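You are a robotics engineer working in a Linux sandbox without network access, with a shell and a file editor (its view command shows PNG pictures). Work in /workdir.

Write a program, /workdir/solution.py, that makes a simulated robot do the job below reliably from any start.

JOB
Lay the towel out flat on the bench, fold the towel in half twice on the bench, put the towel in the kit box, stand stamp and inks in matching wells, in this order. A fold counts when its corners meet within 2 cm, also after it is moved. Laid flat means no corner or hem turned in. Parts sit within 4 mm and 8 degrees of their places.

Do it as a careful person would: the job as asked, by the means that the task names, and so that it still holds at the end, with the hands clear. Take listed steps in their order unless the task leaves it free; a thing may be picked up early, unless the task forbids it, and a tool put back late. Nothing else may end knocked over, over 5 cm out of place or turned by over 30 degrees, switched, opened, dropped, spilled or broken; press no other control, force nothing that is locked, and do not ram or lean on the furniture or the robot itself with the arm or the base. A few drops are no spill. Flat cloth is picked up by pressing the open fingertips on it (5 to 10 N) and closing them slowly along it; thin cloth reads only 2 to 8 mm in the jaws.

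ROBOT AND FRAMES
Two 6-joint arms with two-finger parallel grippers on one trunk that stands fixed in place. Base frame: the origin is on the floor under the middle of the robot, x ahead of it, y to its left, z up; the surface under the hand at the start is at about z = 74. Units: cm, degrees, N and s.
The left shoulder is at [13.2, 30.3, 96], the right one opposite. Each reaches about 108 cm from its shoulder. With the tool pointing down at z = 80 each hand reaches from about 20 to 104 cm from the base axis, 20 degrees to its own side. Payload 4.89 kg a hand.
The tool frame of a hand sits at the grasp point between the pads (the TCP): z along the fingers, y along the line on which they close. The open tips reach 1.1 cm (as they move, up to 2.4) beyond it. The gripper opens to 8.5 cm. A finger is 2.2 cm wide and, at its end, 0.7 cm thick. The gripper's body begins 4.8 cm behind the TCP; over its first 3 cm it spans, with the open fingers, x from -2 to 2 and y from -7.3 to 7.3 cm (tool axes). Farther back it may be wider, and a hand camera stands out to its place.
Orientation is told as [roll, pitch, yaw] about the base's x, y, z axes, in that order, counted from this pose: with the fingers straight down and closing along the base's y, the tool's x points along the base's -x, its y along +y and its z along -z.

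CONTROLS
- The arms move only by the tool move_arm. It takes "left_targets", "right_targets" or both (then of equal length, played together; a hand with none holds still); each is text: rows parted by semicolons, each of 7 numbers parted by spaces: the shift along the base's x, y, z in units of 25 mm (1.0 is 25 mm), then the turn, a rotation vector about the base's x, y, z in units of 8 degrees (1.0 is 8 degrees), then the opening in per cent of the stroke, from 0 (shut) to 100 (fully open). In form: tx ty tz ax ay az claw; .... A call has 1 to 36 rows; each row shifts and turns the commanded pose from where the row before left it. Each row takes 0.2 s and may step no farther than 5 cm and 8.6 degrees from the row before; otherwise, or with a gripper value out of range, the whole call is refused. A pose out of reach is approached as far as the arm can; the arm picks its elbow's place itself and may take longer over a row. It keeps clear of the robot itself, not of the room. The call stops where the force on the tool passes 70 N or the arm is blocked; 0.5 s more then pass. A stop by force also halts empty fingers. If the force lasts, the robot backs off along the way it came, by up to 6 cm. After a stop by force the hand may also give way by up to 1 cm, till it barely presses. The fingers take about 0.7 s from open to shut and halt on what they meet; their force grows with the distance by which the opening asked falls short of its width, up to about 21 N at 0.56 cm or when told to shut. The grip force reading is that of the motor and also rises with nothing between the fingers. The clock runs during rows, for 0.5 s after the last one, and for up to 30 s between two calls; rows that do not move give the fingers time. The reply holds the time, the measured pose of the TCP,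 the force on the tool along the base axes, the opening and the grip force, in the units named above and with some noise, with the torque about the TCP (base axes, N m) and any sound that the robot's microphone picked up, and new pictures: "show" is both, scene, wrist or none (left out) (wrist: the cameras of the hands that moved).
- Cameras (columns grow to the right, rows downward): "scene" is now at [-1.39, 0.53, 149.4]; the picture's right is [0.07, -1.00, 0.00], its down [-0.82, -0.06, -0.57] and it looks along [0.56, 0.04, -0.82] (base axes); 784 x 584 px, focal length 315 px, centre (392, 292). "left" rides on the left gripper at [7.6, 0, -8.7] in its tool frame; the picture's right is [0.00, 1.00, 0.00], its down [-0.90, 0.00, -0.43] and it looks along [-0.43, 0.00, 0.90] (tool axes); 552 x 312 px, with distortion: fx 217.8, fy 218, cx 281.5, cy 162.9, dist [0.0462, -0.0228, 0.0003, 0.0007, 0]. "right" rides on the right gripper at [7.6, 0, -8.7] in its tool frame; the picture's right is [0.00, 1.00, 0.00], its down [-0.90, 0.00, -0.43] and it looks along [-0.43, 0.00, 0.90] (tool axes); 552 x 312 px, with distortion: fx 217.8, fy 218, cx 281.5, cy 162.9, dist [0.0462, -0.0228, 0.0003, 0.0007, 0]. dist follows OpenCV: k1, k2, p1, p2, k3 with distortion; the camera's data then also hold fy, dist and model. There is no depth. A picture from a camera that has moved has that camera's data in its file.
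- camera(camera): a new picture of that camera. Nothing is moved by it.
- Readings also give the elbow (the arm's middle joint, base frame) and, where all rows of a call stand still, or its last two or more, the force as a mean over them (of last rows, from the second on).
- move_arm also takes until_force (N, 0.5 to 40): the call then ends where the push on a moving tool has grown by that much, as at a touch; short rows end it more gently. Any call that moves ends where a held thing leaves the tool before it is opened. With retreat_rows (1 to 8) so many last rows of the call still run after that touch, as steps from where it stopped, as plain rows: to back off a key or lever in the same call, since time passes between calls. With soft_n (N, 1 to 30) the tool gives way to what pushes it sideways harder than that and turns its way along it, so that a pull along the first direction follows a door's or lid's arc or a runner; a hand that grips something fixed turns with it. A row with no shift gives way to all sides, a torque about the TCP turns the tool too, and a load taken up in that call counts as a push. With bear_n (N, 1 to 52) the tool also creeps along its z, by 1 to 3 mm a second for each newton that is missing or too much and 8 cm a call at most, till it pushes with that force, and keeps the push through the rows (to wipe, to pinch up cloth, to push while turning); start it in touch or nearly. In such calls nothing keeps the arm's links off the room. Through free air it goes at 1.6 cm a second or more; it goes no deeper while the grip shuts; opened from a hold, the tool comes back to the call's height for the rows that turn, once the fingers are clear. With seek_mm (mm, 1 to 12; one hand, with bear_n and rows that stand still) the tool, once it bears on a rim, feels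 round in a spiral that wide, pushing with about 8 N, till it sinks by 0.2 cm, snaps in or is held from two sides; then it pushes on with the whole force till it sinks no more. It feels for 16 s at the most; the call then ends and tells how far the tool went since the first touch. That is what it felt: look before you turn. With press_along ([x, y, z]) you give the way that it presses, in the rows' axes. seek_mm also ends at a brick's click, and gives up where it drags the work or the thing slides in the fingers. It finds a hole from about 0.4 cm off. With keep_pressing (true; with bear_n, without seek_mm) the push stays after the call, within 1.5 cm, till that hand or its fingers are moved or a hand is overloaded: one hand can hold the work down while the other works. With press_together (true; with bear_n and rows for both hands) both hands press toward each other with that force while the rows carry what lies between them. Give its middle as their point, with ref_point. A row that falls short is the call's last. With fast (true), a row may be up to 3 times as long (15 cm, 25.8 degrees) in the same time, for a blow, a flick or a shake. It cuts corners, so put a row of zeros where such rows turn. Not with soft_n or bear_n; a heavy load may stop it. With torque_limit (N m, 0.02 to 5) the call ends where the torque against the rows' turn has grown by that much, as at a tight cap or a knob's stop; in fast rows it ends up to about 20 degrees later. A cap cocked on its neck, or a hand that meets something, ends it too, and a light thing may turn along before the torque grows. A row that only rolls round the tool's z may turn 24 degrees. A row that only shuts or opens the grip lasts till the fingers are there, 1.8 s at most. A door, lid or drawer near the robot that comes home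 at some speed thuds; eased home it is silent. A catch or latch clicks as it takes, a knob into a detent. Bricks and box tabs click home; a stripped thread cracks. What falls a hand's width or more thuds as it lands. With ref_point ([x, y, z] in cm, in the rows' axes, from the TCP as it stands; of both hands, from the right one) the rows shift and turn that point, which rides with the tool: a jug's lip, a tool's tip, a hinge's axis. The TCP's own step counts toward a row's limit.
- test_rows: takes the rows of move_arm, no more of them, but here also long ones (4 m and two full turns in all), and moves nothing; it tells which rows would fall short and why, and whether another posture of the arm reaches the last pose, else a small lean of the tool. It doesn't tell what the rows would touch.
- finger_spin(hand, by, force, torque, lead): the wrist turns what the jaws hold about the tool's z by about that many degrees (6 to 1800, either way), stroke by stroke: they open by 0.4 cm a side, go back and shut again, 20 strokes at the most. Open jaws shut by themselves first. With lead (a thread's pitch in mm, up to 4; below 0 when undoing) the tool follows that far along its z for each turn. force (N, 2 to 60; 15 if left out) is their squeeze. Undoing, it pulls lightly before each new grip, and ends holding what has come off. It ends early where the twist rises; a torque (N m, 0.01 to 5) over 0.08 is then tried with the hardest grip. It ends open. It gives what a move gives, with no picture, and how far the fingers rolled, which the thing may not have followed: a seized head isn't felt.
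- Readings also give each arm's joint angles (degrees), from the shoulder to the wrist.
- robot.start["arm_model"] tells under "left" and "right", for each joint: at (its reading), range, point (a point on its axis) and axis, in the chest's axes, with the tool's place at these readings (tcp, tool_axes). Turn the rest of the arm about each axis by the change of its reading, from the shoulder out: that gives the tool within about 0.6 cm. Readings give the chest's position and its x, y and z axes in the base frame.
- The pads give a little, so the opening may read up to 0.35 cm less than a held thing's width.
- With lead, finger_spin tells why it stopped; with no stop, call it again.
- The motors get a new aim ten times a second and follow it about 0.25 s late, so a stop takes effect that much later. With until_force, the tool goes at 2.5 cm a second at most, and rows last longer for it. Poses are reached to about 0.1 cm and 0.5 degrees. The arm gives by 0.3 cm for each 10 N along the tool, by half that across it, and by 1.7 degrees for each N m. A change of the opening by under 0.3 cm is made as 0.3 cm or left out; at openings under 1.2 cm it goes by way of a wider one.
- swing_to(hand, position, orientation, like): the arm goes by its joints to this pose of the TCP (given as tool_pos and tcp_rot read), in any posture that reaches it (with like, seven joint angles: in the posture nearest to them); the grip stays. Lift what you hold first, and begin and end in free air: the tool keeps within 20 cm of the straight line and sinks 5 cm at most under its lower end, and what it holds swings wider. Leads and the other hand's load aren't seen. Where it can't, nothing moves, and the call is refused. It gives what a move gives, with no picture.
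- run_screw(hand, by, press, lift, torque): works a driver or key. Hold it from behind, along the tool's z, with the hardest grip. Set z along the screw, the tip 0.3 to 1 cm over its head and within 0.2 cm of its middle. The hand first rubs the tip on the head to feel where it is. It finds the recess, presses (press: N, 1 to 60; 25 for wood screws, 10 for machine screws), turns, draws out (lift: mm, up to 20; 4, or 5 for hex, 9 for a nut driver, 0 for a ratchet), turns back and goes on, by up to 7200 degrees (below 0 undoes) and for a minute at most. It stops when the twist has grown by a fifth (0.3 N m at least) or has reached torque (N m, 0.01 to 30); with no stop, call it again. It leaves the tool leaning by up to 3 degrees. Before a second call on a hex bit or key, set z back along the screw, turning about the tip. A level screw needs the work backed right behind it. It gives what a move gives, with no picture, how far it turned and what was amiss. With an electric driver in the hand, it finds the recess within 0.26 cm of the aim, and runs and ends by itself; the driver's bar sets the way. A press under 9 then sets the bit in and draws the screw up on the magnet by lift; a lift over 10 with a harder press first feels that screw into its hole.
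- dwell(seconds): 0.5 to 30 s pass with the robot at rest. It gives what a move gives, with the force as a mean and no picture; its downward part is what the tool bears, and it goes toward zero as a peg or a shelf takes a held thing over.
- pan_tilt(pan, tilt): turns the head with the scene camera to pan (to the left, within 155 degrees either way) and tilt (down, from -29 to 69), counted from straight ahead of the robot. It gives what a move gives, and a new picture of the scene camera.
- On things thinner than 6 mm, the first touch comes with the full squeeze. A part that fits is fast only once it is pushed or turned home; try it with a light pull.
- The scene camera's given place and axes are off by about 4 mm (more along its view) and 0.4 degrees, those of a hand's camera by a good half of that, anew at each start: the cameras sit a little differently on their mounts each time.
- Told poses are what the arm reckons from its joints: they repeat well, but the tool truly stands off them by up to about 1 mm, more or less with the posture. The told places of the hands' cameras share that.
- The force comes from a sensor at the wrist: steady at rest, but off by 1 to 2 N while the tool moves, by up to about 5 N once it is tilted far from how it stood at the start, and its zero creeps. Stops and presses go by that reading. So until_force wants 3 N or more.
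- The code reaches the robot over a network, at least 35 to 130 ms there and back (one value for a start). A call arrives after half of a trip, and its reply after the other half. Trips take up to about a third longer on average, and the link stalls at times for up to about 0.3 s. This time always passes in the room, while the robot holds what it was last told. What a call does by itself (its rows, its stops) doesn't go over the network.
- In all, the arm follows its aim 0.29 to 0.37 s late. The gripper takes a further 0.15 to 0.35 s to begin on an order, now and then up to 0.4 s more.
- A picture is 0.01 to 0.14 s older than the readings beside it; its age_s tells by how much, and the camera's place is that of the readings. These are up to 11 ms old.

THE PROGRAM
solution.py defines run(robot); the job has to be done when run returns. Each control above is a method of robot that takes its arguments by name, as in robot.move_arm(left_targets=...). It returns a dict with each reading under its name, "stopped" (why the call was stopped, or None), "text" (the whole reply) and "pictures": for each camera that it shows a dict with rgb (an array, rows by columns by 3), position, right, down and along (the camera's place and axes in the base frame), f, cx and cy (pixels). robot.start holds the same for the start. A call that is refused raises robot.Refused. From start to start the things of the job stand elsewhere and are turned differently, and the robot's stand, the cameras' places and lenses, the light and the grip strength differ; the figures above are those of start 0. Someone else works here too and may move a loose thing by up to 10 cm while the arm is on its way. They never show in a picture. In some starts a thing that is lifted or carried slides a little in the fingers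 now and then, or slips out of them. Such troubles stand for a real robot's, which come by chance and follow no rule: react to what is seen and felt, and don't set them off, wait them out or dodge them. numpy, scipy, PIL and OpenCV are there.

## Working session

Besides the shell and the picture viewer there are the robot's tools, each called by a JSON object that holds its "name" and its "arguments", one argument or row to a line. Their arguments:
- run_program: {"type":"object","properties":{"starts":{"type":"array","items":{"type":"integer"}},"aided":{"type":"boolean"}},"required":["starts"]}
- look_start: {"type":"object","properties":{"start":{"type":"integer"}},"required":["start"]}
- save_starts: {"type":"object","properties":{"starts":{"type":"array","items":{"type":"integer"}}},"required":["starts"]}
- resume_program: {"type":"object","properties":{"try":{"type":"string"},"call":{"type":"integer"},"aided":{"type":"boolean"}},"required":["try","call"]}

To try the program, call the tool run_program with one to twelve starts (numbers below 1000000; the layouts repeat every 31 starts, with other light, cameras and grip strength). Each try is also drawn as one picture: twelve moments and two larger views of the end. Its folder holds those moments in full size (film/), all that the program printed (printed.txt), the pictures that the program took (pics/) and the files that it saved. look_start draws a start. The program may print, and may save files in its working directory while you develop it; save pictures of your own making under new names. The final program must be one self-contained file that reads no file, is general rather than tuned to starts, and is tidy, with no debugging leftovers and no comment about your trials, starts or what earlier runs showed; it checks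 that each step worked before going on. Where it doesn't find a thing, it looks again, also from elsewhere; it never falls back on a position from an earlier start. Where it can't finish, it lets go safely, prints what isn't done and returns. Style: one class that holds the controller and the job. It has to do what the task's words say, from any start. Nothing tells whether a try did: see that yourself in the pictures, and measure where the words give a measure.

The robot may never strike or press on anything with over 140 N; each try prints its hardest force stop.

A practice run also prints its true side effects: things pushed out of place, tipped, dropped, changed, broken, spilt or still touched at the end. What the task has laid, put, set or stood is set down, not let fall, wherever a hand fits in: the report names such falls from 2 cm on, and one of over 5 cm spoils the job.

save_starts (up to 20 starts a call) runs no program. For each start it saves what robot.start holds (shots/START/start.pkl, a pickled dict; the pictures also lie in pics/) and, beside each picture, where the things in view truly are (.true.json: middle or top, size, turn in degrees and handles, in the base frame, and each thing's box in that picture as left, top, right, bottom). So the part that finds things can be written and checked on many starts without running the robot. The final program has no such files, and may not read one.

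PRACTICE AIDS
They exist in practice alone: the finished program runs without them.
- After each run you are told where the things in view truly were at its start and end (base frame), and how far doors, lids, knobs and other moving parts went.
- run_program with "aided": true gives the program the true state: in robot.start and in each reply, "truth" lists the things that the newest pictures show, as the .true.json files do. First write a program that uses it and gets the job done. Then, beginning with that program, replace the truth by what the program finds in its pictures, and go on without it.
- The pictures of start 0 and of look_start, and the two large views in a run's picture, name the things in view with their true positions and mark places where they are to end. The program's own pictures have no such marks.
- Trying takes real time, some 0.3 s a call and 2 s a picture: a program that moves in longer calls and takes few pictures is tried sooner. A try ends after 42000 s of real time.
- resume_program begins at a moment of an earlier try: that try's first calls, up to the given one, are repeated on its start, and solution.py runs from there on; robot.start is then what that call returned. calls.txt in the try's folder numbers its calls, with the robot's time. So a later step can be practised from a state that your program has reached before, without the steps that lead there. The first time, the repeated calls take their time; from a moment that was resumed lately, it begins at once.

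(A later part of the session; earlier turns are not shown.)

View /workdir/tmp/a.png

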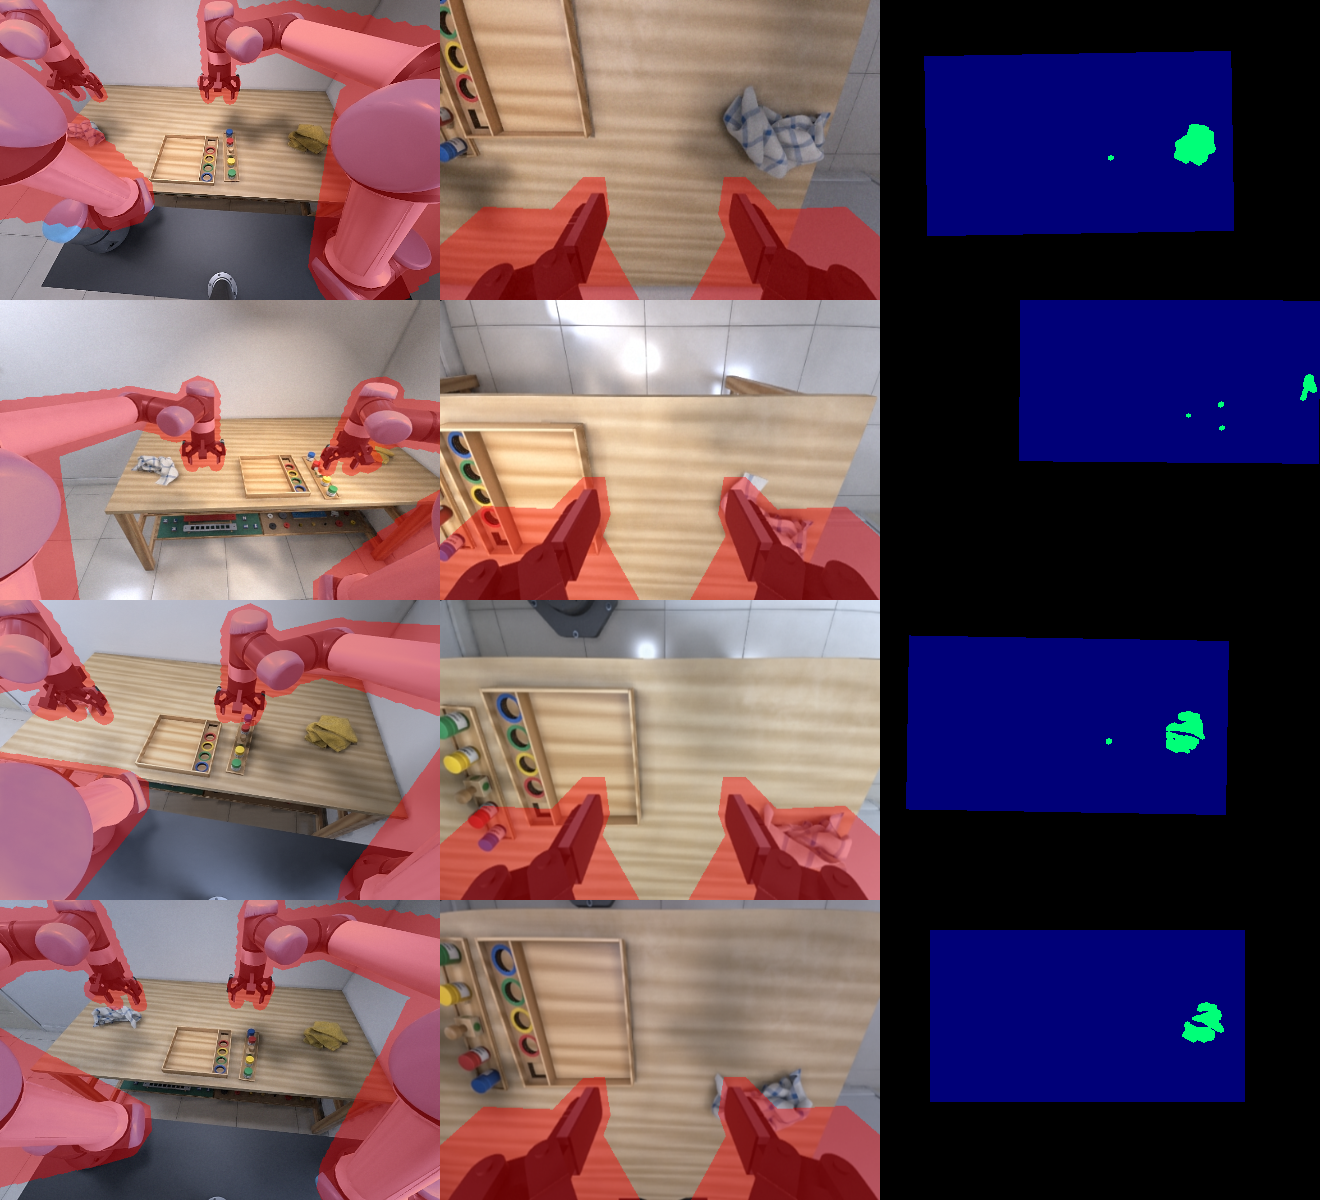

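```bash
cd /workdir && ls -la . src dev && cat src/00_head.py src/10_arm.py
```

```text
.:
total 72
drwxr-xr-x 10 agent agent  4096 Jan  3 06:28 .
drwxr-xr-x 22 root  root   4096 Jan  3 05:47 ..
drwxr-xr-x  2 agent agent  4096 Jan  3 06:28 __pycache__
drwxr-xr-x  2 agent agent  4096 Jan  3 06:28 dev
drwxr-xr-x  2 agent agent  4096 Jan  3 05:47 pics
drwxr-xr-x 15 agent agent  4096 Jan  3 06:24 runs
drwxr-xr-x 42 agent agent  4096 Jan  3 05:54 shots
-rw-r--r--  1 agent agent 31364 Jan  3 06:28 solution.py
drwxr-xr-x  2 agent agent  4096 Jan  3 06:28 src
drwxr-xr-x  3 agent agent  4096 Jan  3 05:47 start0
drwxr-xr-x  2 agent agent  4096 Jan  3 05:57 tmp

dev:
total 96
drwxr-xr-x  2 agent agent  4096 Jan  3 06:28 .
drwxr-xr-x 10 agent agent  4096 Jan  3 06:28 ..
-rw-r--r--  1 agent agent  3770 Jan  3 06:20 base.py
-rwxr-xr-x  1 agent agent   157 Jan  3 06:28 build.sh
-rw-r--r--  1 agent agent 31364 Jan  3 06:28 core.py
-rw-r--r--  1 agent agent   982 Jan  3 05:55 e1.py
-rw-r--r--  1 agent agent  2069 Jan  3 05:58 e2.py
-rw-r--r--  1 agent agent  1252 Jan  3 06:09 e3.py
-rw-r--r--  1 agent agent  2126 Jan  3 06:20 e4.py
-rw-r--r--  1 agent agent   843 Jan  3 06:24 e5.py
-rw-r--r--  1 agent agent  2615 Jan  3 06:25 m1.py
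-rw-r--r--  1 agent agent  1215 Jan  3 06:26 m2.py
-rw-r--r--  1 agent agent  1683 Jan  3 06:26 m3.py
-rw-r--r--  1 agent agent   770 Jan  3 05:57 mont.py
-rwxr-xr-x  1 agent agent   207 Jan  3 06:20 pl.sh
-rw-r--r--  1 agent agent  1466 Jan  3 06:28 t1.py
-rw-r--r--  1 agent agent  1341 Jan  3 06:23 vis.py

src:
total 44
drwxr-xr-x  2 agent agent  4096 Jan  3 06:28 .
drwxr-xr-x 10 agent agent  4096 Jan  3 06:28 ..
-rw-r--r--  1 agent agent  2964 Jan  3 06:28 00_head.py
-rw-r--r--  1 agent agent 10601 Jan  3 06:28 10_arm.py
-rw-r--r--  1 agent agent  8056 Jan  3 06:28 20_see.py
-rw-r--r--  1 agent agent  9743 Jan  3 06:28 30_survey.py
"""Lay a towel flat, fold it twice, put it in the kit box, then seat the stamp and the inks.

Units are cm, degrees and N, in the base frame.  A hand's pose is six numbers: the point where
its shut fingertips meet, its yaw, and its lean (a level vector toward which the fingers point,
as long as the angle by which they leave the vertical).
"""
from itertools import combinations, permutations
from types import SimpleNamespace

import cv2
import numpy as np
from scipy import ndimage
from scipy.optimize import least_squares
from scipy.spatial.transform import Rotation

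HANDS = ("left", "right")
SIDE = {"left": 1.0, "right": -1.0}
OTHER = {"left": "right", "right": "left"}

BENCH_Z = 74.0
STROKE = 8.5                    # widest opening of the jaws
TIP = 2.4                       # from the TCP to the shut fingertips
ROOM = (15.0, 135.0, -105.0, 115.0)     # x and y bounds of the bench map

TOWEL_LONG, TOWEL_SHORT = 47.3, 35.4
CHECK, STRIPE = 5.91, 1.0       # pitch and width of the towel's woven stripes

WELL_PITCH = 5.4
WELL_Z = BENCH_Z + 2.3          # top of the insert that holds the wells
RING_RADIUS = 2.47
CAP_RADIUS = 1.8
POT_HEIGHT = 4.9
TRAY_Z = BENCH_Z + 0.5          # floor of the tray, and of the box
BOX_HALF = 14.5
INKS = ("red", "yellow", "green", "blue")


class KitJob:
    """Controls the two arms and carries out the job."""

    def __init__(self, robot):
        self.robot = robot
        self.state = dict(robot.start)
        self.opening = {hand: self.state[hand + "_grip_width"] for hand in HANDS}
        self.arms = {hand: self.measure_arm(robot.start["arm_model"][hand]) for hand in HANDS}
        self.mount_error = {"left": np.zeros(3), "right": np.zeros(3), "scene": np.zeros(3)}
        self.bench = None
        self.box = None
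        self.site = None

    # ------------------------------------------------------------------ small geometry

    @staticmethod
    def unit(vector):
        vector = np.asarray(vector, float)
        return vector / np.maximum(np.linalg.norm(vector, axis=-1, keepdims=True), 1e-9)

    @staticmethod
    def heading(vector):
        return float(np.degrees(np.arctan2(vector[1], vector[0])))

    @staticmethod
    def toward(degrees):
        return np.array([np.cos(np.radians(degrees)), np.sin(np.radians(degrees))])

    @staticmethod
    def leftward(vector):
        return np.array([-vector[1], vector[0]])

    @staticmethod
    def wrap(degrees, period=360.0):
        return (degrees + period / 2) % period - period / 2

    @staticmethod
    def gap(a, b):
        return float(np.linalg.norm(np.asarray(a)[:2] - np.asarray(b)[:2]))

    @staticmethod
    def at(point, z, yaw, lean=(0.0, 0.0)):
        return np.array([point[0], point[1], z, yaw, lean[0], lean[1]], float)

    @staticmethod
    def shifted(pose, by=(0.0, 0.0), z=None):
        pose = np.array(pose, float)
        pose[:2] += by
        if z is not None:
            pose[2] = z
        return pose

    # ------------------------------------------------------------------ arm model

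    def measure_arm(self, model):
        """Link lengths and offsets of one arm, from the robot's own description."""
        points = np.array(model["point"]) + self.state["chest position"]
        normal = np.array(model["axis"][1])
        base, shoulder, _, elbow, wrist, _, flange = points

        def in_plane(vector):
            return np.linalg.norm(vector - normal * (vector @ normal))

        tcp = np.array(model["tcp"]) + self.state["chest position"]
        knuckle = (flange - wrist) @ model["axis"][5]
        return SimpleNamespace(
            base=base, upper=in_plane(elbow - shoulder), fore=in_plane(wrist - elbow),
            offset=(points[5] - base) @ normal, knuckle=abs(knuckle),
            hand=abs((tcp - wrist) @ model["axis"][6]) + TIP)

    @staticmethod
    def turn_of(pose):
        lean = Rotation.from_rotvec([pose[5], -pose[4], 0.0], degrees=True)
        return lean * Rotation.from_euler("z", pose[3], degrees=True)

    def fingers_of(self, pose):
        angle = np.radians(np.hypot(pose[4], pose[5]))
        return np.append(np.sin(angle) * self.unit(pose[4:6]), -np.cos(angle))

    def pose(self, hand):
        """The hand's present pose, with its yaw counted the way that the wrist can turn."""
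        turn = Rotation.from_euler("xyz", self.state[hand + "_tcp_rot"], degrees=True)
        fingers = turn.apply([0.0, 0.0, -1.0])
        lean = np.degrees(np.arccos(np.clip(-fingers[2], -1, 1))) * self.unit(fingers[:2])
        tip = np.array(self.state[hand + "_tool_pos"]) + TIP * fingers
        pose = self.at(tip, tip[2], 0.0, lean)
        pose[3] = (self.turn_of(pose).inv() * turn).as_rotvec(degrees=True)[2]
        return self.unwound(hand, pose)

    def unwound(self, hand, pose):
        bearing = self.posture(hand, pose).bearing
        return self.at(pose, pose[2], bearing + self.wrap(pose[3] - bearing), pose[4:6])

    def posture(self, hand, pose):
        """Where the arm's joints are for a pose, and how much reach it has to spare."""
        arm = self.arms[hand]
        fingers = self.fingers_of(pose)
        knuckle = pose[:3] - arm.hand * fingers
        out = (knuckle - arm.base)[:2]
        skew = np.arcsin(np.clip(arm.offset / np.linalg.norm(out), -1, 1))
        bearing = self.heading(out) - np.degrees(skew)
        ahead = np.append(self.toward(bearing), 0.0)
        normal = np.append(self.toward(bearing + 90), 0.0)
        corner = knuckle - arm.knuckle * self.unit(np.cross(fingers, normal))
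        wrist = corner - arm.offset * normal
        span = np.linalg.norm(wrist - arm.base)
        cosine = (arm.upper ** 2 + span ** 2 - arm.fore ** 2) / (2 * arm.upper * span)
        rise = np.arctan2(wrist[2] - arm.base[2], (wrist - arm.base) @ ahead)
        rise += np.arccos(np.clip(cosine, -1, 1))
        elbow = arm.base + arm.upper * (np.cos(rise) * ahead + [0.0, 0.0, np.sin(rise)])
        return SimpleNamespace(bearing=bearing, spare=arm.upper + arm.fore - span, elbow=elbow,
                               wrist=wrist, corner=corner, knuckle=knuckle,
                               inboard=arm.offset * normal)

    def reachable(self, hand, pose):
        return self.posture(hand, pose).spare >= 0.7

    def leaned(self, hand, pose, way=None):
        """The pose, leaning just as far as the arm needs to reach it (outward unless told)."""
        if self.reachable(hand, pose):
            return pose
        if way is None:
            way = self.unit(pose[:2] - self.arms[hand].base[:2])
        change = np.array([0, 0, 0, 0, way[0], way[1]])
        high = max(range(10, 81, 10), key=lambda a: self.posture(hand, pose + a * change).spare)
        low = 0.0
        for _ in range(8):
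            middle = (low + high) / 2
            if self.reachable(hand, pose + middle * change):
                high = middle
            else:
                low = middle
        return pose + high * change

    def body(self, hand, pose, opening):
        """Spheres (x, y, z, radius) that cover the arm and its hand."""
        joints, base = self.posture(hand, pose), self.arms[hand].base
        turn = self.turn_of(pose)
        camera_side, closing, back = turn.apply([[-1, 0, 0], [0, 1, 0], [0, 0, 1]])
        tip, inboard = pose[:3], joints.inboard
        limbs = [(base + inboard, joints.elbow + inboard, 7.5),
                 (joints.elbow + inboard, joints.elbow, 7.5),
                 (joints.elbow, joints.wrist, 5.0),
                 (joints.wrist - 0.1 * inboard, joints.corner, 5.0),
                 (1.2 * joints.corner - 0.2 * joints.knuckle, joints.knuckle, 4.7),
                 (joints.knuckle + 2 * back, tip + 11 * back, 4.7),
                 (tip + 11.5 * back - 2.5 * camera_side, tip + 12 * back + 8 * camera_side, 3.0)]
        for sign in (-1, 1):
            root = tip + 8 * back + sign * (2.5 + 0.3 * opening) * closing
            limbs.append((tip + back + sign * opening / 2 * closing, root, 2.2))
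        spheres = []
        for start, end, radius in limbs:
            count = int(np.linalg.norm(end - start) / (0.6 * radius)) + 2
            spheres += [[*centre, radius] for centre in np.linspace(start, end, count)]
        return np.array(spheres)

    def room_between(self, poses, opening=4.0):
        """The clear distance between the two arms at these poses."""
        left, right = (self.body(hand, poses[hand], opening) for hand in HANDS)
        distance = np.linalg.norm(left[:, None, :3] - right[None, :, :3], axis=2)
        return float((distance - left[:, None, 3] - right[None, :, 3]).min())

    # ------------------------------------------------------------------ motion

    def call(self, control, **arguments):
        reply = getattr(self.robot, control)(**arguments)
        self.state.update(reply)
        return reply

    def send(self, rows, **options):
        targets = {hand + "_targets": "; ".join(" ".join(f"{value:.4f}" for value in row)
                                                for row in own) for hand, own in rows.items()}
        return self.call("move_arm", **targets, **options)

    def rows_along(self, hand, poses):
        turns = Rotation.concatenate([self.turn_of(pose) for pose in poses])
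        tcp = poses[:, :3] - TIP * turns.apply([0.0, 0.0, -1.0])
        steps = (turns[1:] * turns[:-1].inv()).as_rotvec(degrees=True)
        claw = np.full(len(steps), np.clip(100 * self.opening[hand] / STROKE, 0, 100))
        return np.column_stack([np.diff(tcp, axis=0) / 2.5, steps / 8, claw])

    def timed(self, paths, step, ease):
        """Turn waypoints into one pose a row, in step for both hands and smoothed over `ease`."""
        routes = {}
        for hand, waypoints in paths.items():
            stops = [self.pose(hand)]
            stops += [self.unwound(hand, self.leaned(hand, pose)) for pose in waypoints]
            legs = [np.linspace(a, b, 13)[1:] for a, b in zip(stops, stops[1:])]
            routes[hand] = np.array(stops[:1] + [self.leaned(hand, p) for p in np.vstack(legs)])
        effort = 1e-6
        for hand, route in routes.items():
            rows = self.rows_along(hand, route)
            effort = np.maximum(effort, np.linalg.norm(rows[:, :3], axis=1) * 2.5 / step)
            effort = np.maximum(effort, np.linalg.norm(rows[:, 3:6], axis=1))
        clock = np.concatenate([[0.0], np.cumsum(effort)])
        ticks = np.linspace(0.0, clock[-1], int(np.ceil(clock[-1])) + 1)
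        ticks = np.pad(ticks, ease - 1, mode="edge")
        window = np.ones(ease) / ease
        return {hand: np.column_stack([np.convolve(np.interp(ticks, clock, column), window, "valid")
                                       for column in route.T]) for hand, route in routes.items()}

    def move(self, paths, step=4.5, ease=2, opening=None, **options):
        """Lead each hand through its waypoints.  True if nothing stopped it and it got there."""
        if opening is not None:
            self.opening.update({hand: opening for hand in paths})
        routes = self.timed(paths, step, ease)
        for first in range(0, len(next(iter(routes.values()))) - 1, 35):
            rows = {}
            for hand, route in routes.items():
                part = route[first + 1:first + 36]
                part = part + np.outer(np.linspace(1, 0, len(part) + 1)[1:],
                                       self.pose(hand) - route[first])
                rows[hand] = self.rows_along(hand, np.vstack([self.pose(hand), part, part[-1]]))
            try:
                if self.send(rows, **options)["stopped"]:
                    return False
            except self.robot.Refused:
                return False
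        return all(np.linalg.norm(self.pose(hand)[:3] - route[-1, :3]) < 1.5
                   for hand, route in routes.items())

    def go(self, paths, **options):
        """A move that has to arrive."""
        if not self.move(paths, **options):
            raise RuntimeError(self.state["stopped"] or "a hand did not get to its place")

    def set_jaws(self, hands, opening):
        self.opening.update({hand: opening for hand in hands})
        self.send({hand: [[0, 0, 0, 0, 0, 0, 100 * opening / STROKE]] for hand in hands})

    def width(self, hand):
        return self.state[hand + "_grip_width"]

    def travel(self, goals, over=BENCH_Z + 12, **options):
        """Take empty hands to their goals, high enough to pass over all that is on the bench."""
        paths = {}
        for hand, goal in goals.items():
            start = self.pose(hand)
            paths[hand] = [self.shifted(start, z=max(start[2], over)),
                           self.shifted(goal, z=max(goal[2], over)), goal]
        if len(goals) == 1:
            (hand, goal), = goals.items()
            self.make_way(hand, [self.pose(hand)] + paths[hand])
        self.go(paths, **options)

    def make_way(self, hand, waypoints):
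        """Park the idle arm if it stands in the way of the working one."""
        idle = OTHER[hand]
        poses = np.vstack([np.linspace(a, b, 5) for a, b in zip(waypoints, waypoints[1:])])
        if any(self.room_between({hand: self.leaned(hand, pose), idle: self.pose(idle)}, STROKE) < 6
               for pose in poses):
            self.park(idle)

    def park(self, hand):
        start = self.pose(hand)
        home = self.at(self.arms[hand].base[:2] + [42.0, -4.0 * SIDE[hand]], BENCH_Z + 26, 0.0)
        if hand == "left":
            home[1] += 18.0
        self.go({hand: [self.shifted(start, z=max(start[2], BENCH_Z + 14)), home]})
```

```bash
cd /workdir && cat src/20_see.py src/30_survey.py && cat dev/build.sh dev/vis.py dev/t1.py dev/pl.sh dev/mont.py
```

```text
    # ------------------------------------------------------------------ cameras

    def picture(self, camera):
        return self.prepared(camera, self.call("camera", camera=camera)["pictures"][camera])

    def prepared(self, camera, raw):
        """A picture with its corrected camera, and a mask of the pixels that aren't robot."""
        axes = np.array([raw["right"], raw["down"], raw["along"]], float)
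        picture = SimpleNamespace(
            rgb=np.asarray(raw["rgb"], np.float32), axes=axes,
            position=np.asarray(raw["position"]) + self.mount_error[camera] @ axes,
            focal=np.array([raw["f"], raw.get("fy", raw["f"])]),
            centre=np.array([raw["cx"], raw["cy"]]) - 0.5, dist=raw.get("dist", np.zeros(5)))
        picture.clear = np.ones(picture.rgb.shape[:2], np.uint8)
        ball = self.unit([point for point in np.ndindex(3, 3, 3) if point != (1, 1, 1)]
                         - np.ones(3))
        for hand in HANDS:
            if hand == camera:
                solids = self.own_fingers(hand)
            else:
                solids = [sphere[:3] + 1.25 * sphere[3] * ball
                          for sphere in self.body(hand, self.pose(hand), self.width(hand))]
            for solid in solids:
                pixels = self.project(picture, solid)
                pixels = pixels[np.isfinite(pixels).all(axis=1)].astype(np.int32)
                if len(pixels) > 2:
                    cv2.fillConvexPoly(picture.clear, cv2.convexHull(pixels), 0)
        return picture

    def own_fingers(self, hand):
        """Corner points of convex solids that cover a hand's fingers, for its own camera."""
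        pose, half = self.pose(hand), self.width(hand) / 2
        short = 1.3 * (2 * half / STROKE) ** 2.5
        pad = [(half - 0.25, short - 0.25), (half + 1.2, short - 0.25),
               (half - 0.25, short + 4), (half + 2.0, short + 4)]
        link = [(half - 0.8, short + 3.5), (half + 4.2, short + 3.2), (half + 4.2, 9), (-0.1, 9)]
        return [pose[:3] + self.turn_of(pose).apply([(x, sign * y, z) for y, z in outline
                                                     for x in (-depth, depth)])
                for sign in (-1, 1) for outline, depth in ((pad, 1.3), (link, 2.1))]

    @staticmethod
    def project(picture, points):
        """Pixels of base-frame points; NaN for those far outside the view."""
        local = (np.asarray(points, float) - picture.position) @ picture.axes.T
        depth = np.where(local[..., 2] > 0.5, local[..., 2], np.nan)
        x, y = local[..., 0] / depth, local[..., 1] / depth
        k1, k2, p1, p2, k3 = picture.dist
        r = np.minimum(x * x + y * y, 2.6)
        gain = 1 + r * (k1 + r * (k2 + r * k3))
        bent = np.stack([x * gain + 2 * p1 * x * y + p2 * (r + 2 * x * x),
                         y * gain + 2 * p2 * x * y + p1 * (r + 2 * y * y)], axis=-1)
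        return picture.centre + picture.focal * np.clip(bent, -30, 30)

    def sample(self, picture, points):
        """The colours that a picture shows at a 2-D array of points, and which it really sees."""
        pixels = np.nan_to_num(self.project(picture, points), nan=-9.0).astype(np.float32)
        rgb = cv2.remap(picture.rgb, pixels, None, cv2.INTER_LINEAR, borderMode=cv2.BORDER_REPLICATE)
        return rgb, cv2.remap(picture.clear, pixels, None, cv2.INTER_NEAREST) > 0

    @staticmethod
    def grid(bounds, cell, z):
        """A level raster of points: rows run along x and columns along y."""
        x, y = np.mgrid[bounds[0]:bounds[1]:cell, bounds[2]:bounds[3]:cell]
        return SimpleNamespace(origin=np.array([bounds[0], bounds[2]]), cell=cell,
                               points=np.dstack([x, y, np.full_like(x, z)]))

    def grid_around(self, point, half, cell, z):
        return self.grid((point[0] - half, point[0] + half, point[1] - half, point[1] + half),
                         cell, z)

    @staticmethod
    def read(grid, layer, points):
        """Values of a raster at base-frame points."""
        index = (np.asarray(points)[..., :2] - grid.origin) / grid.cell
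        values = ndimage.map_coordinates(layer, index.reshape(-1, 2).T, order=1, mode="nearest")
        return values.reshape(index.shape[:-1])

    @staticmethod
    def warmth(rgb):
        """Red over blue, in logs: high on wood, near zero on the towel, below it on stripes."""
        red, green, blue = np.moveaxis(np.log(rgb + 4.0), -1, 0)
        burnt = np.clip((rgb[..., 0] - 240) / 12, 0, 1)
        return red - blue + burnt * np.maximum(2.2 * (green - blue) - (red - blue), 0)

    @staticmethod
    def ink_strength(rgb, ink):
        """How strongly each pixel shows an ink's colour; above zero counts as that colour."""
        red, green, blue = np.moveaxis(np.log(rgb + 12.0), -1, 0)
        return {"red": np.minimum(red - green - 0.36, 1.5 * (red - green) - (red - blue) - 0.05),
                "yellow": np.minimum(2 * green - blue - red - 0.3, red - green + 0.12),
                "green": np.minimum(green - red - 0.13, 3 * (green - blue) + 0.15),
                "blue": np.minimum(blue - red - 0.35, 3 * (blue - green) - 0.3)}[ink]

    @staticmethod
    def disc(radius):
        return cv2.getStructuringElement(cv2.MORPH_ELLIPSE, (2 * radius + 1, 2 * radius + 1))

    def tidied(self, mask, opened, closed=0):
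        mask = cv2.morphologyEx(mask.astype(np.uint8), cv2.MORPH_CLOSE, self.disc(closed))
        return cv2.morphologyEx(mask, cv2.MORPH_OPEN, self.disc(opened)) > 0

    @staticmethod
    def largest(mask, weight=None):
        labels, count = ndimage.label(mask)
        if not count:
            return np.zeros(mask.shape, bool)
        sizes = ndimage.sum(mask if weight is None else weight, labels, range(1, count + 1))
        return labels == 1 + np.argmax(sizes)

    def fingertip_pixels(self, picture):
        """Middle column, spacing and top row of the wide-open fingertips; None if unclear."""
        found = []
        for sign in (-1, 1):
            column, row = (picture.centre + [76 * sign, 38]).astype(int)
            patch = picture.rgb[row - 25:row + 40, column - 30:column + 30]
            shade = cv2.GaussianBlur(1.6 * patch[..., 0] - patch[..., 2], (0, 0), 0.7)
            shade = cv2.resize(shade, None, fx=4, fy=4, interpolation=cv2.INTER_CUBIC)
            dark = self.largest(self.tidied(shade < np.percentile(shade, [10, 70]).mean(), 4))
            x, y, wide, _ = cv2.boundingRect(dark.astype(np.uint8))
            found.append((column - 30.5 + (x + wide * (sign < 0)) / 4, row - 25.5 + y / 4, y))
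        (u0, v0, top0), (u1, v1, top1) = found
        if abs(v0 - v1) > 1.6 or abs(u1 - u0 - 151) > 12 or min(top0, top1) < 8:
            return None
        return (u0 + u1) / 2, u1 - u0, (v0 + v1) / 2

    def calibrate(self, hand, pictures):
        """Find how a hand's camera sits on its mount from where it sees its own fingertips."""
        seen = [tips for tips in map(self.fingertip_pixels, pictures) if tips]
        if not seen:
            return
        column, spacing, row = np.median(seen, axis=0)
        focal, centre = pictures[0].focal, pictures[0].centre
        depth = STROKE * focal[0] / spacing
        self.mount_error[hand] = np.array([(centre[0] - column) / focal[0] * depth,
                                           1.86 - (row - centre[1]) / focal[1] * (depth - 0.6),
                                           12.25 - depth])

    def viewpoint(self, hand, target, distance, yaw, aside=(0.0, 0.0)):
        """A pose whose camera has the target in the part of its picture above the fingers."""
        outward = self.unit(target[:2] - self.arms[hand].base[:2])
        for lean in range(0, 60, 3):
            pose = self.at(target, 0.0, yaw, lean * outward)
            sight, mount = self.turn_of(pose).apply([[0.15, 0, -0.99], [-7.6, 0, 8.7 + TIP]])
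            pose[:3] = np.append(target[:2] + aside, BENCH_Z) - distance * sight - mount
            if self.posture(hand, pose).spare > 2:
                break
        return pose

    # ------------------------------------------------------------------ the bench

    def survey(self):
        """Map the bench and find the box and the towel, looking from more places if need be."""
        pictures = {camera: [self.picture(camera)] for camera in (*HANDS, "scene")}
        starts = {hand: self.pose(hand)[1] for hand in HANDS}
        for ahead, spread, pan in ((60.0, 0.0, 25.0), (66.0, 12.0, -25.0), (52.0, -8.0, 50.0)):
            self.go({hand: [self.at((ahead, starts[hand] + 6 + spread * (hand == "left")),
                                    BENCH_Z + 42, -70 * SIDE[hand])] for hand in HANDS},
                    opening=STROKE)
            reply = self.call("pan_tilt", pan=pan, tilt=48.0)
            pictures["scene"].append(self.prepared("scene", reply["pictures"]["scene"]))
            for hand in HANDS:
                pictures[hand].append(self.picture(hand))
                self.calibrate(hand, pictures[hand])
            self.bench = self.map_bench(sum(pictures.values(), []))
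            if self.bench.towel is not None and self.bench.kit is not None:
                break
        else:
            raise RuntimeError("the towel or the kit is nowhere to be seen")
        self.find_kit(self.bench.kit)
        self.mark_obstacles()
        self.site = self.choose_site()

    def map_bench(self, pictures):
        """Join pictures into a top view: the bench top, the towel, the kit and other things."""
        grid = self.grid(ROOM, 0.5, BENCH_Z)
        seen, cold, vivid, inked = (np.zeros(grid.points.shape[:2]) for _ in range(4))
        for picture in pictures:
            rgb, valid = self.sample(picture, grid.points)
            rgb = cv2.GaussianBlur(rgb, (0, 0), 0.7)
            warmth = self.warmth(rgb)
            warm = valid & (warmth > 0.17) & (warmth < 0.6)
            if warm.sum() < 500:
                continue
            wood = np.median(warmth[warm])
            seen += valid
            cold += valid & (warmth < wood - 0.18)
            vivid += valid & (warmth > wood + 0.35)
            inked += valid & (np.maximum(self.ink_strength(rgb, "red"),
                                         self.ink_strength(rgb, "green")) > 0)
        wooden = self.largest(self.tidied((seen > 0) & (cold <= 0.25 * seen), 7))
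        top = np.zeros(wooden.shape, np.uint8)
        if wooden.any():
            cv2.fillConvexPoly(top, cv2.convexHull(cv2.findNonZero(wooden.astype(np.uint8))), 1)
        inside = self.inside_edges(grid, wooden, top)
        heap = self.largest(self.tidied((inside > 1.5) & (cold > 0.6 * seen), 2))
        kit = (inked > 0) & (inside > 1.5)
        return SimpleNamespace(
            grid=grid, inside=inside,
            clutter=self.tidied((vivid > 0.5 * seen) & (inside > 1.5), 2),
            towel=grid.points[heap][:, :2].mean(axis=0) if heap.sum() > 250 else None,
            kit=np.median(grid.points[kit][:, :2], axis=0) if kit.sum() > 40 else None)

    def inside_edges(self, grid, wooden, hull):
        """For each cell, how far it lies inside the rectangle that fits the wooden top."""
        if not wooden.any():
            return np.zeros(wooden.shape)
        points = grid.points[..., :2]
        rim = points[wooden & ~ndimage.binary_erosion(wooden)]
        rim = rim[(rim[:, 0] < ROOM[1] - 2) & (rim[:, 1] > ROOM[2] + 2)]

        def crowding(angle):
            counts = [np.bincount((rim @ self.toward(angle + turn) + 300).astype(int))
                      for turn in (0, 90)]
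            return sum((count ** 2).sum() for count in counts)

        angle = max(np.arange(-45, 45, 0.5), key=crowding)
        inside = np.full(wooden.shape, np.inf)
        for turn in (0, 90, 180, 270):
            way = self.toward(angle + turn)
            counts, edges = np.histogram(points[wooden] @ way, np.arange(-200.25, 200, 0.5))
            counts = ndimage.uniform_filter1d(counts.astype(float), 3)
            edge = edges[1:][counts > 0.3 * np.percentile(counts[counts > 1], 75)].max()
            inside = np.minimum(inside, edge - points @ way)
        return inside

    def round_things(self, picture, grid, ink, radius, hollow):
        """Middles of an ink's rings (hollow) or caps that a picture shows on a level plane."""
        rgb, valid = self.sample(picture, grid.points)
        strength = cv2.GaussianBlur(self.ink_strength(rgb, ink), (0, 0), 0.08 / grid.cell)
        mask = ((strength > 0) & valid).astype(np.float32)
        reach = int((radius + 0.7) / grid.cell)
        distance = grid.cell * np.hypot(*np.mgrid[-reach:reach + 1, -reach:reach + 1])
        filled = (distance < radius - 0.1) & (distance > (radius - 0.55) * hollow - 0.01)
        around = (distance > radius + 0.25) & (distance < radius + 0.7)
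        core = distance < 1.3
        kernel = filled / filled.sum() - 0.6 * around / around.sum() - hollow * core / core.sum()
        match = cv2.filter2D(mask, -1, kernel.astype(np.float32), borderType=cv2.BORDER_CONSTANT)
        match = cv2.GaussianBlur(match, (0, 0), 0.1 / grid.cell)
        best = np.unravel_index(match.argmax(), match.shape)
        return grid.points[best][:2] if match[best] > (0.45 if hollow else 0.62) else None

    def box_in(self, picture, near):
        """The kit box, placed by its row of coloured rings; None unless three of them show."""
        grid = self.grid_around(near, 28, 0.1, WELL_Z)
        rings = {rank: self.round_things(picture, grid, ink, RING_RADIUS, True)
                 for rank, ink in enumerate(INKS)}
        rings = {rank: ring for rank, ring in rings.items() if ring is not None}
        if len(rings) < 3:
            return None
        slope, first = np.polyfit(list(rings), list(rings.values()), 1)
        if (abs(np.linalg.norm(slope) - WELL_PITCH) > 0.3
                or any(self.gap(first + rank * slope, ring) > 0.4 for rank, ring in rings.items())):
            return None
        along = -self.unit(slope)
        across = self.leftward(along)
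        middle = first + 1.5 * slope
        wells = {name: middle + (2.5 - rank) * WELL_PITCH * along
                 for rank, name in enumerate(("stamp", *INKS))}
        centre = wells["yellow"] + 0.2 * along + 10.9 * across
        return SimpleNamespace(along=along, across=across, wells=wells, centre=centre,
                               bay=centre + 3.3 * across)

    def find_kit(self, near):
        """Look down on the box and the pots with the right hand's camera."""
        for aside, distance in (((0, 0), 42), ((0, 10), 46), ((-8, -8), 50), ((8, 0), 54)):
            self.travel({"right": self.viewpoint("right", near + aside, distance, 90.0)},
                        opening=STROKE)
            picture = self.picture("right")
            self.box = self.box_in(picture, near)
            grid = self.grid_around(near, 32, 0.1, TRAY_Z + POT_HEIGHT)
            self.pots = {ink: self.round_things(picture, grid, ink, CAP_RADIUS, False)
                         for ink in INKS}
            if self.box and all(pot is not None for pot in self.pots.values()):
                return
        raise RuntimeError("the kit box or a pot was not found")

    def mark_obstacles(self):
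        """Add to the map how far each cell is from the box, the tray and other things."""
        points = self.bench.grid.points[..., :2]
        taken = self.bench.clutter.copy()
        box = (points - self.box.centre) @ np.column_stack([self.box.along, self.box.across])
        taken |= np.abs(box).max(axis=2) < BOX_HALF
        pots = np.array(list(self.pots.values()))
        axes = np.linalg.svd(pots - pots.mean(axis=0))[2].T
        taken |= ((points @ axes > (pots @ axes).min(axis=0) - [2.8, 3.5])
                  & (points @ axes < (pots @ axes).max(axis=0) + [2.8, 3.5])).all(axis=2)
        self.bench.clear = self.bench.grid.cell * (ndimage.distance_transform_edt(~taken)
                                                   - ndimage.distance_transform_edt(taken))

    def clearance(self, points):
        return self.read(self.bench.grid, self.bench.clear, points)

    def on_bench(self, points):
        return self.read(self.bench.grid, self.bench.inside, points)

    def choose_site(self):
        """The free part of the bench where both hands get at the spread towel best."""
        centres = self.bench.grid.points[::2, ::2, :2].reshape(-1, 2)
        centres = centres[np.minimum(self.clearance(centres), self.on_bench(centres)) > 16]
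        if not len(centres):
            raise RuntimeError("there is no room to spread the towel")
        rim = np.array([(a, b) for a in np.linspace(-1, 1, 11) for b in np.linspace(-1, 1, 9)
                        if 1 in (abs(a), abs(b))]) * [TOWEL_LONG / 2, TOWEL_SHORT / 2]
        best = None
        for angle in range(-45, 46, 5):
            ahead, left = self.toward(angle), self.toward(angle + 90)
            outline = centres[:, None] + rim @ [left, ahead]
            margins = [self.clearance(outline).min(axis=1) - 1.5,
                       self.on_bench(outline).min(axis=1) - 2.5]
            for hand in HANDS:
                side = centres + SIDE[hand] * (TOWEL_LONG / 2 - 1) * left
                near, far = (side + way * (TOWEL_SHORT / 2 - 1) * ahead for way in (-1, 1))
                stretch = np.linalg.norm(far - self.arms[hand].base[:2], axis=1)
                margins += [self.clearance(near) - 4.0, 0.5 * (105.0 - stretch)]
            score = -np.exp(-0.6 * np.array(margins)).sum(axis=0) - 1e-4 * abs(angle)
            if best is None or score.max() > best.score:
                best = SimpleNamespace(score=score.max(), centre=centres[score.argmax()],
                                       ahead=ahead, left=left, angle=float(angle))
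        return best

#!/bin/bash
# usage: build.sh [wrapper files]
cd /workdir; cat src/*.py > dev/core.py; cat dev/core.py "$@" > solution.py; python3 -m py_compile solution.py
import json,cv2,numpy as np,glob,os,pickle
from mont import mont
def load(f):
    f=f[:-4] if f.endswith('.png') else f
    d=json.load(open(f+'.json'))
    for k in('position','right','down','along','dist'):
        if k in d: d[k]=np.array(d[k],float)
    d['rgb']=cv2.imread(f+'.png')[:,:,::-1].copy()
    return d
def project(pic,P):
    Q=np.asarray(P,float)-pic['position']
    z=Q@pic['along']; z=np.where(z>1e-3,z,np.nan)
    x=Q@pic['right']/z; y=Q@pic['down']/z
    if 'dist' in pic:
        k1,k2,p1,p2,k3=pic['dist']; r=x*x+y*y
        r=np.where(r<2.9,r,np.nan)
        g=1+k1*r+k2*r*r+k3*r**3
        x,y=x*g+2*p1*x*y+p2*(r+2*x*x),y*g+p1*(r+2*y*y)+2*p2*x*y
    return np.stack([pic['cx']+pic['f']*x,pic['cy']+pic.get('fy',pic['f'])*y],-1)
def top(pic,x0,x1,y0,y1,z=74.2,res=0.1):
    xs=np.arange(x1,x0,-res); ys=np.arange(y1,y0,-res)
    X,Y=np.meshgrid(xs,ys,indexing='ij')
    uv=np.nan_to_num(project(pic,np.stack([X,Y,np.full_like(X,z)],-1)),nan=-99).astype(np.float32)
    return cv2.remap(pic['rgb'],uv[...,0],uv[...,1],cv2.INTER_CUBIC)
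def shot(s):
    d=pickle.load(open(f'/workdir/shots/{s}/start.pkl','rb')); T={}
    for c in ['scene','left','right']:
        for t in json.load(open(f'/workdir/shots/{s}/pics/000_{c}.true.json'))['things']:
            T[t['name']+('_top' if 'top' in t else '')]=t
    return d,T
from vis import *
from core import *
ims=[]
for s in [0,5,16,22]:
    d,T=shot(s); j=KitJob(SimpleNamespace(start=d))
    if s<6: print(j.arms,[ (np.round(j.posture(h,j.pose(h)).elbow,1),d[h+'_elbow']) for h in HANDS])
    ps=[j.prepared(c,d['pictures'][c]) for c in('scene','left','right')]
    for p in ps[:2]:
        a=p.rgb[:,:,::-1].copy(); a[p.clear==0]=a[p.clear==0]*.6+[0,0,100]; ims.append(cv2.resize(a.astype(np.uint8),(440,300)))
    b=j.map_bench(ps)
    ims.append(np.dstack([(b.inside>0)*120,b.clutter*255,b.inside*0]).astype(np.uint8)[::-1,::-1].copy())
mont(ims,'../tmp/a.png',3)
for s in range(31):
    d,T=shot(s); j=KitJob(SimpleNamespace(start=d)); bx,by,_=T['bench_top']['top']
    j.bench=b=j.map_bench([j.prepared(c,d['pictures'][c]) for c in('scene','left','right')])
    e=j.on_bench(np.array([[bx-41.5,by],[bx-41.5,by+60],[bx-30,by+79],[bx+20,by+79]]))
    P=b.grid.points; b.inside=np.minimum(41.5-abs(P[...,0]-bx),79-abs(P[...,1]-by))
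    j.box=SimpleNamespace(centre=np.array(T['kit box']['centre'][:2]),along=np.array([1.,0]),across=np.array([0,1.]))
    j.pots={k:np.array(T[k+' ink pot']['centre'][:2]) for k in INKS}; j.mark_obstacles(); S=j.choose_site()
    print(s,(bx,by),np.round(e,1),np.round(b.towel-T['towel']['centre'][:2]) if b.towel is not None else None,np.round(b.kit-T['kit box']['centre'][:2]),S.centre,S.angle,round(S.score,2),[round(j.gap(S.centre+SIDE[h]*22.6*S.left+16.7*S.ahead,j.arms[h].base)) for h in HANDS])
#!/bin/bash
sed -E "s/'centre': \[[^]]*\], //; s/'own_corners': //; s/'lies_open'/open/; s/the force on the tool changed.*/force/; s/, /,/g" $(ls $1/log.txt 2>/dev/null || echo $1/printed.txt) | cut -c1-230
import sys,cv2,numpy as np,glob,os
def mont(files,out,cols=3,scale=1.0):
    ims=[]
    for f in files:
        im=cv2.imread(f) if isinstance(f,str) else f
        if scale!=1: im=cv2.resize(im,None,fx=scale,fy=scale,interpolation=cv2.INTER_CUBIC if scale>1 else cv2.INTER_AREA)
        if isinstance(f,str): cv2.putText(im,os.path.basename(f)[:-4],(5,16),0,0.5,(0,0,255),1)
        ims.append(im)
    H=max(i.shape[0] for i in ims);W=max(i.shape[1] for i in ims)
    rows=(len(ims)+cols-1)//cols
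    o=np.zeros((rows*H,min(cols,len(ims))*W,3),np.uint8)
    for k,i in enumerate(ims): o[k//cols*H:k//cols*H+i.shape[0],k%cols*W:k%cols*W+i.shape[1]]=i
    cv2.imwrite(out,o)
if __name__=='__main__':
    mont(sys.argv[4:],sys.argv[1],int(sys.argv[2]),float(sys.argv[3]))
```

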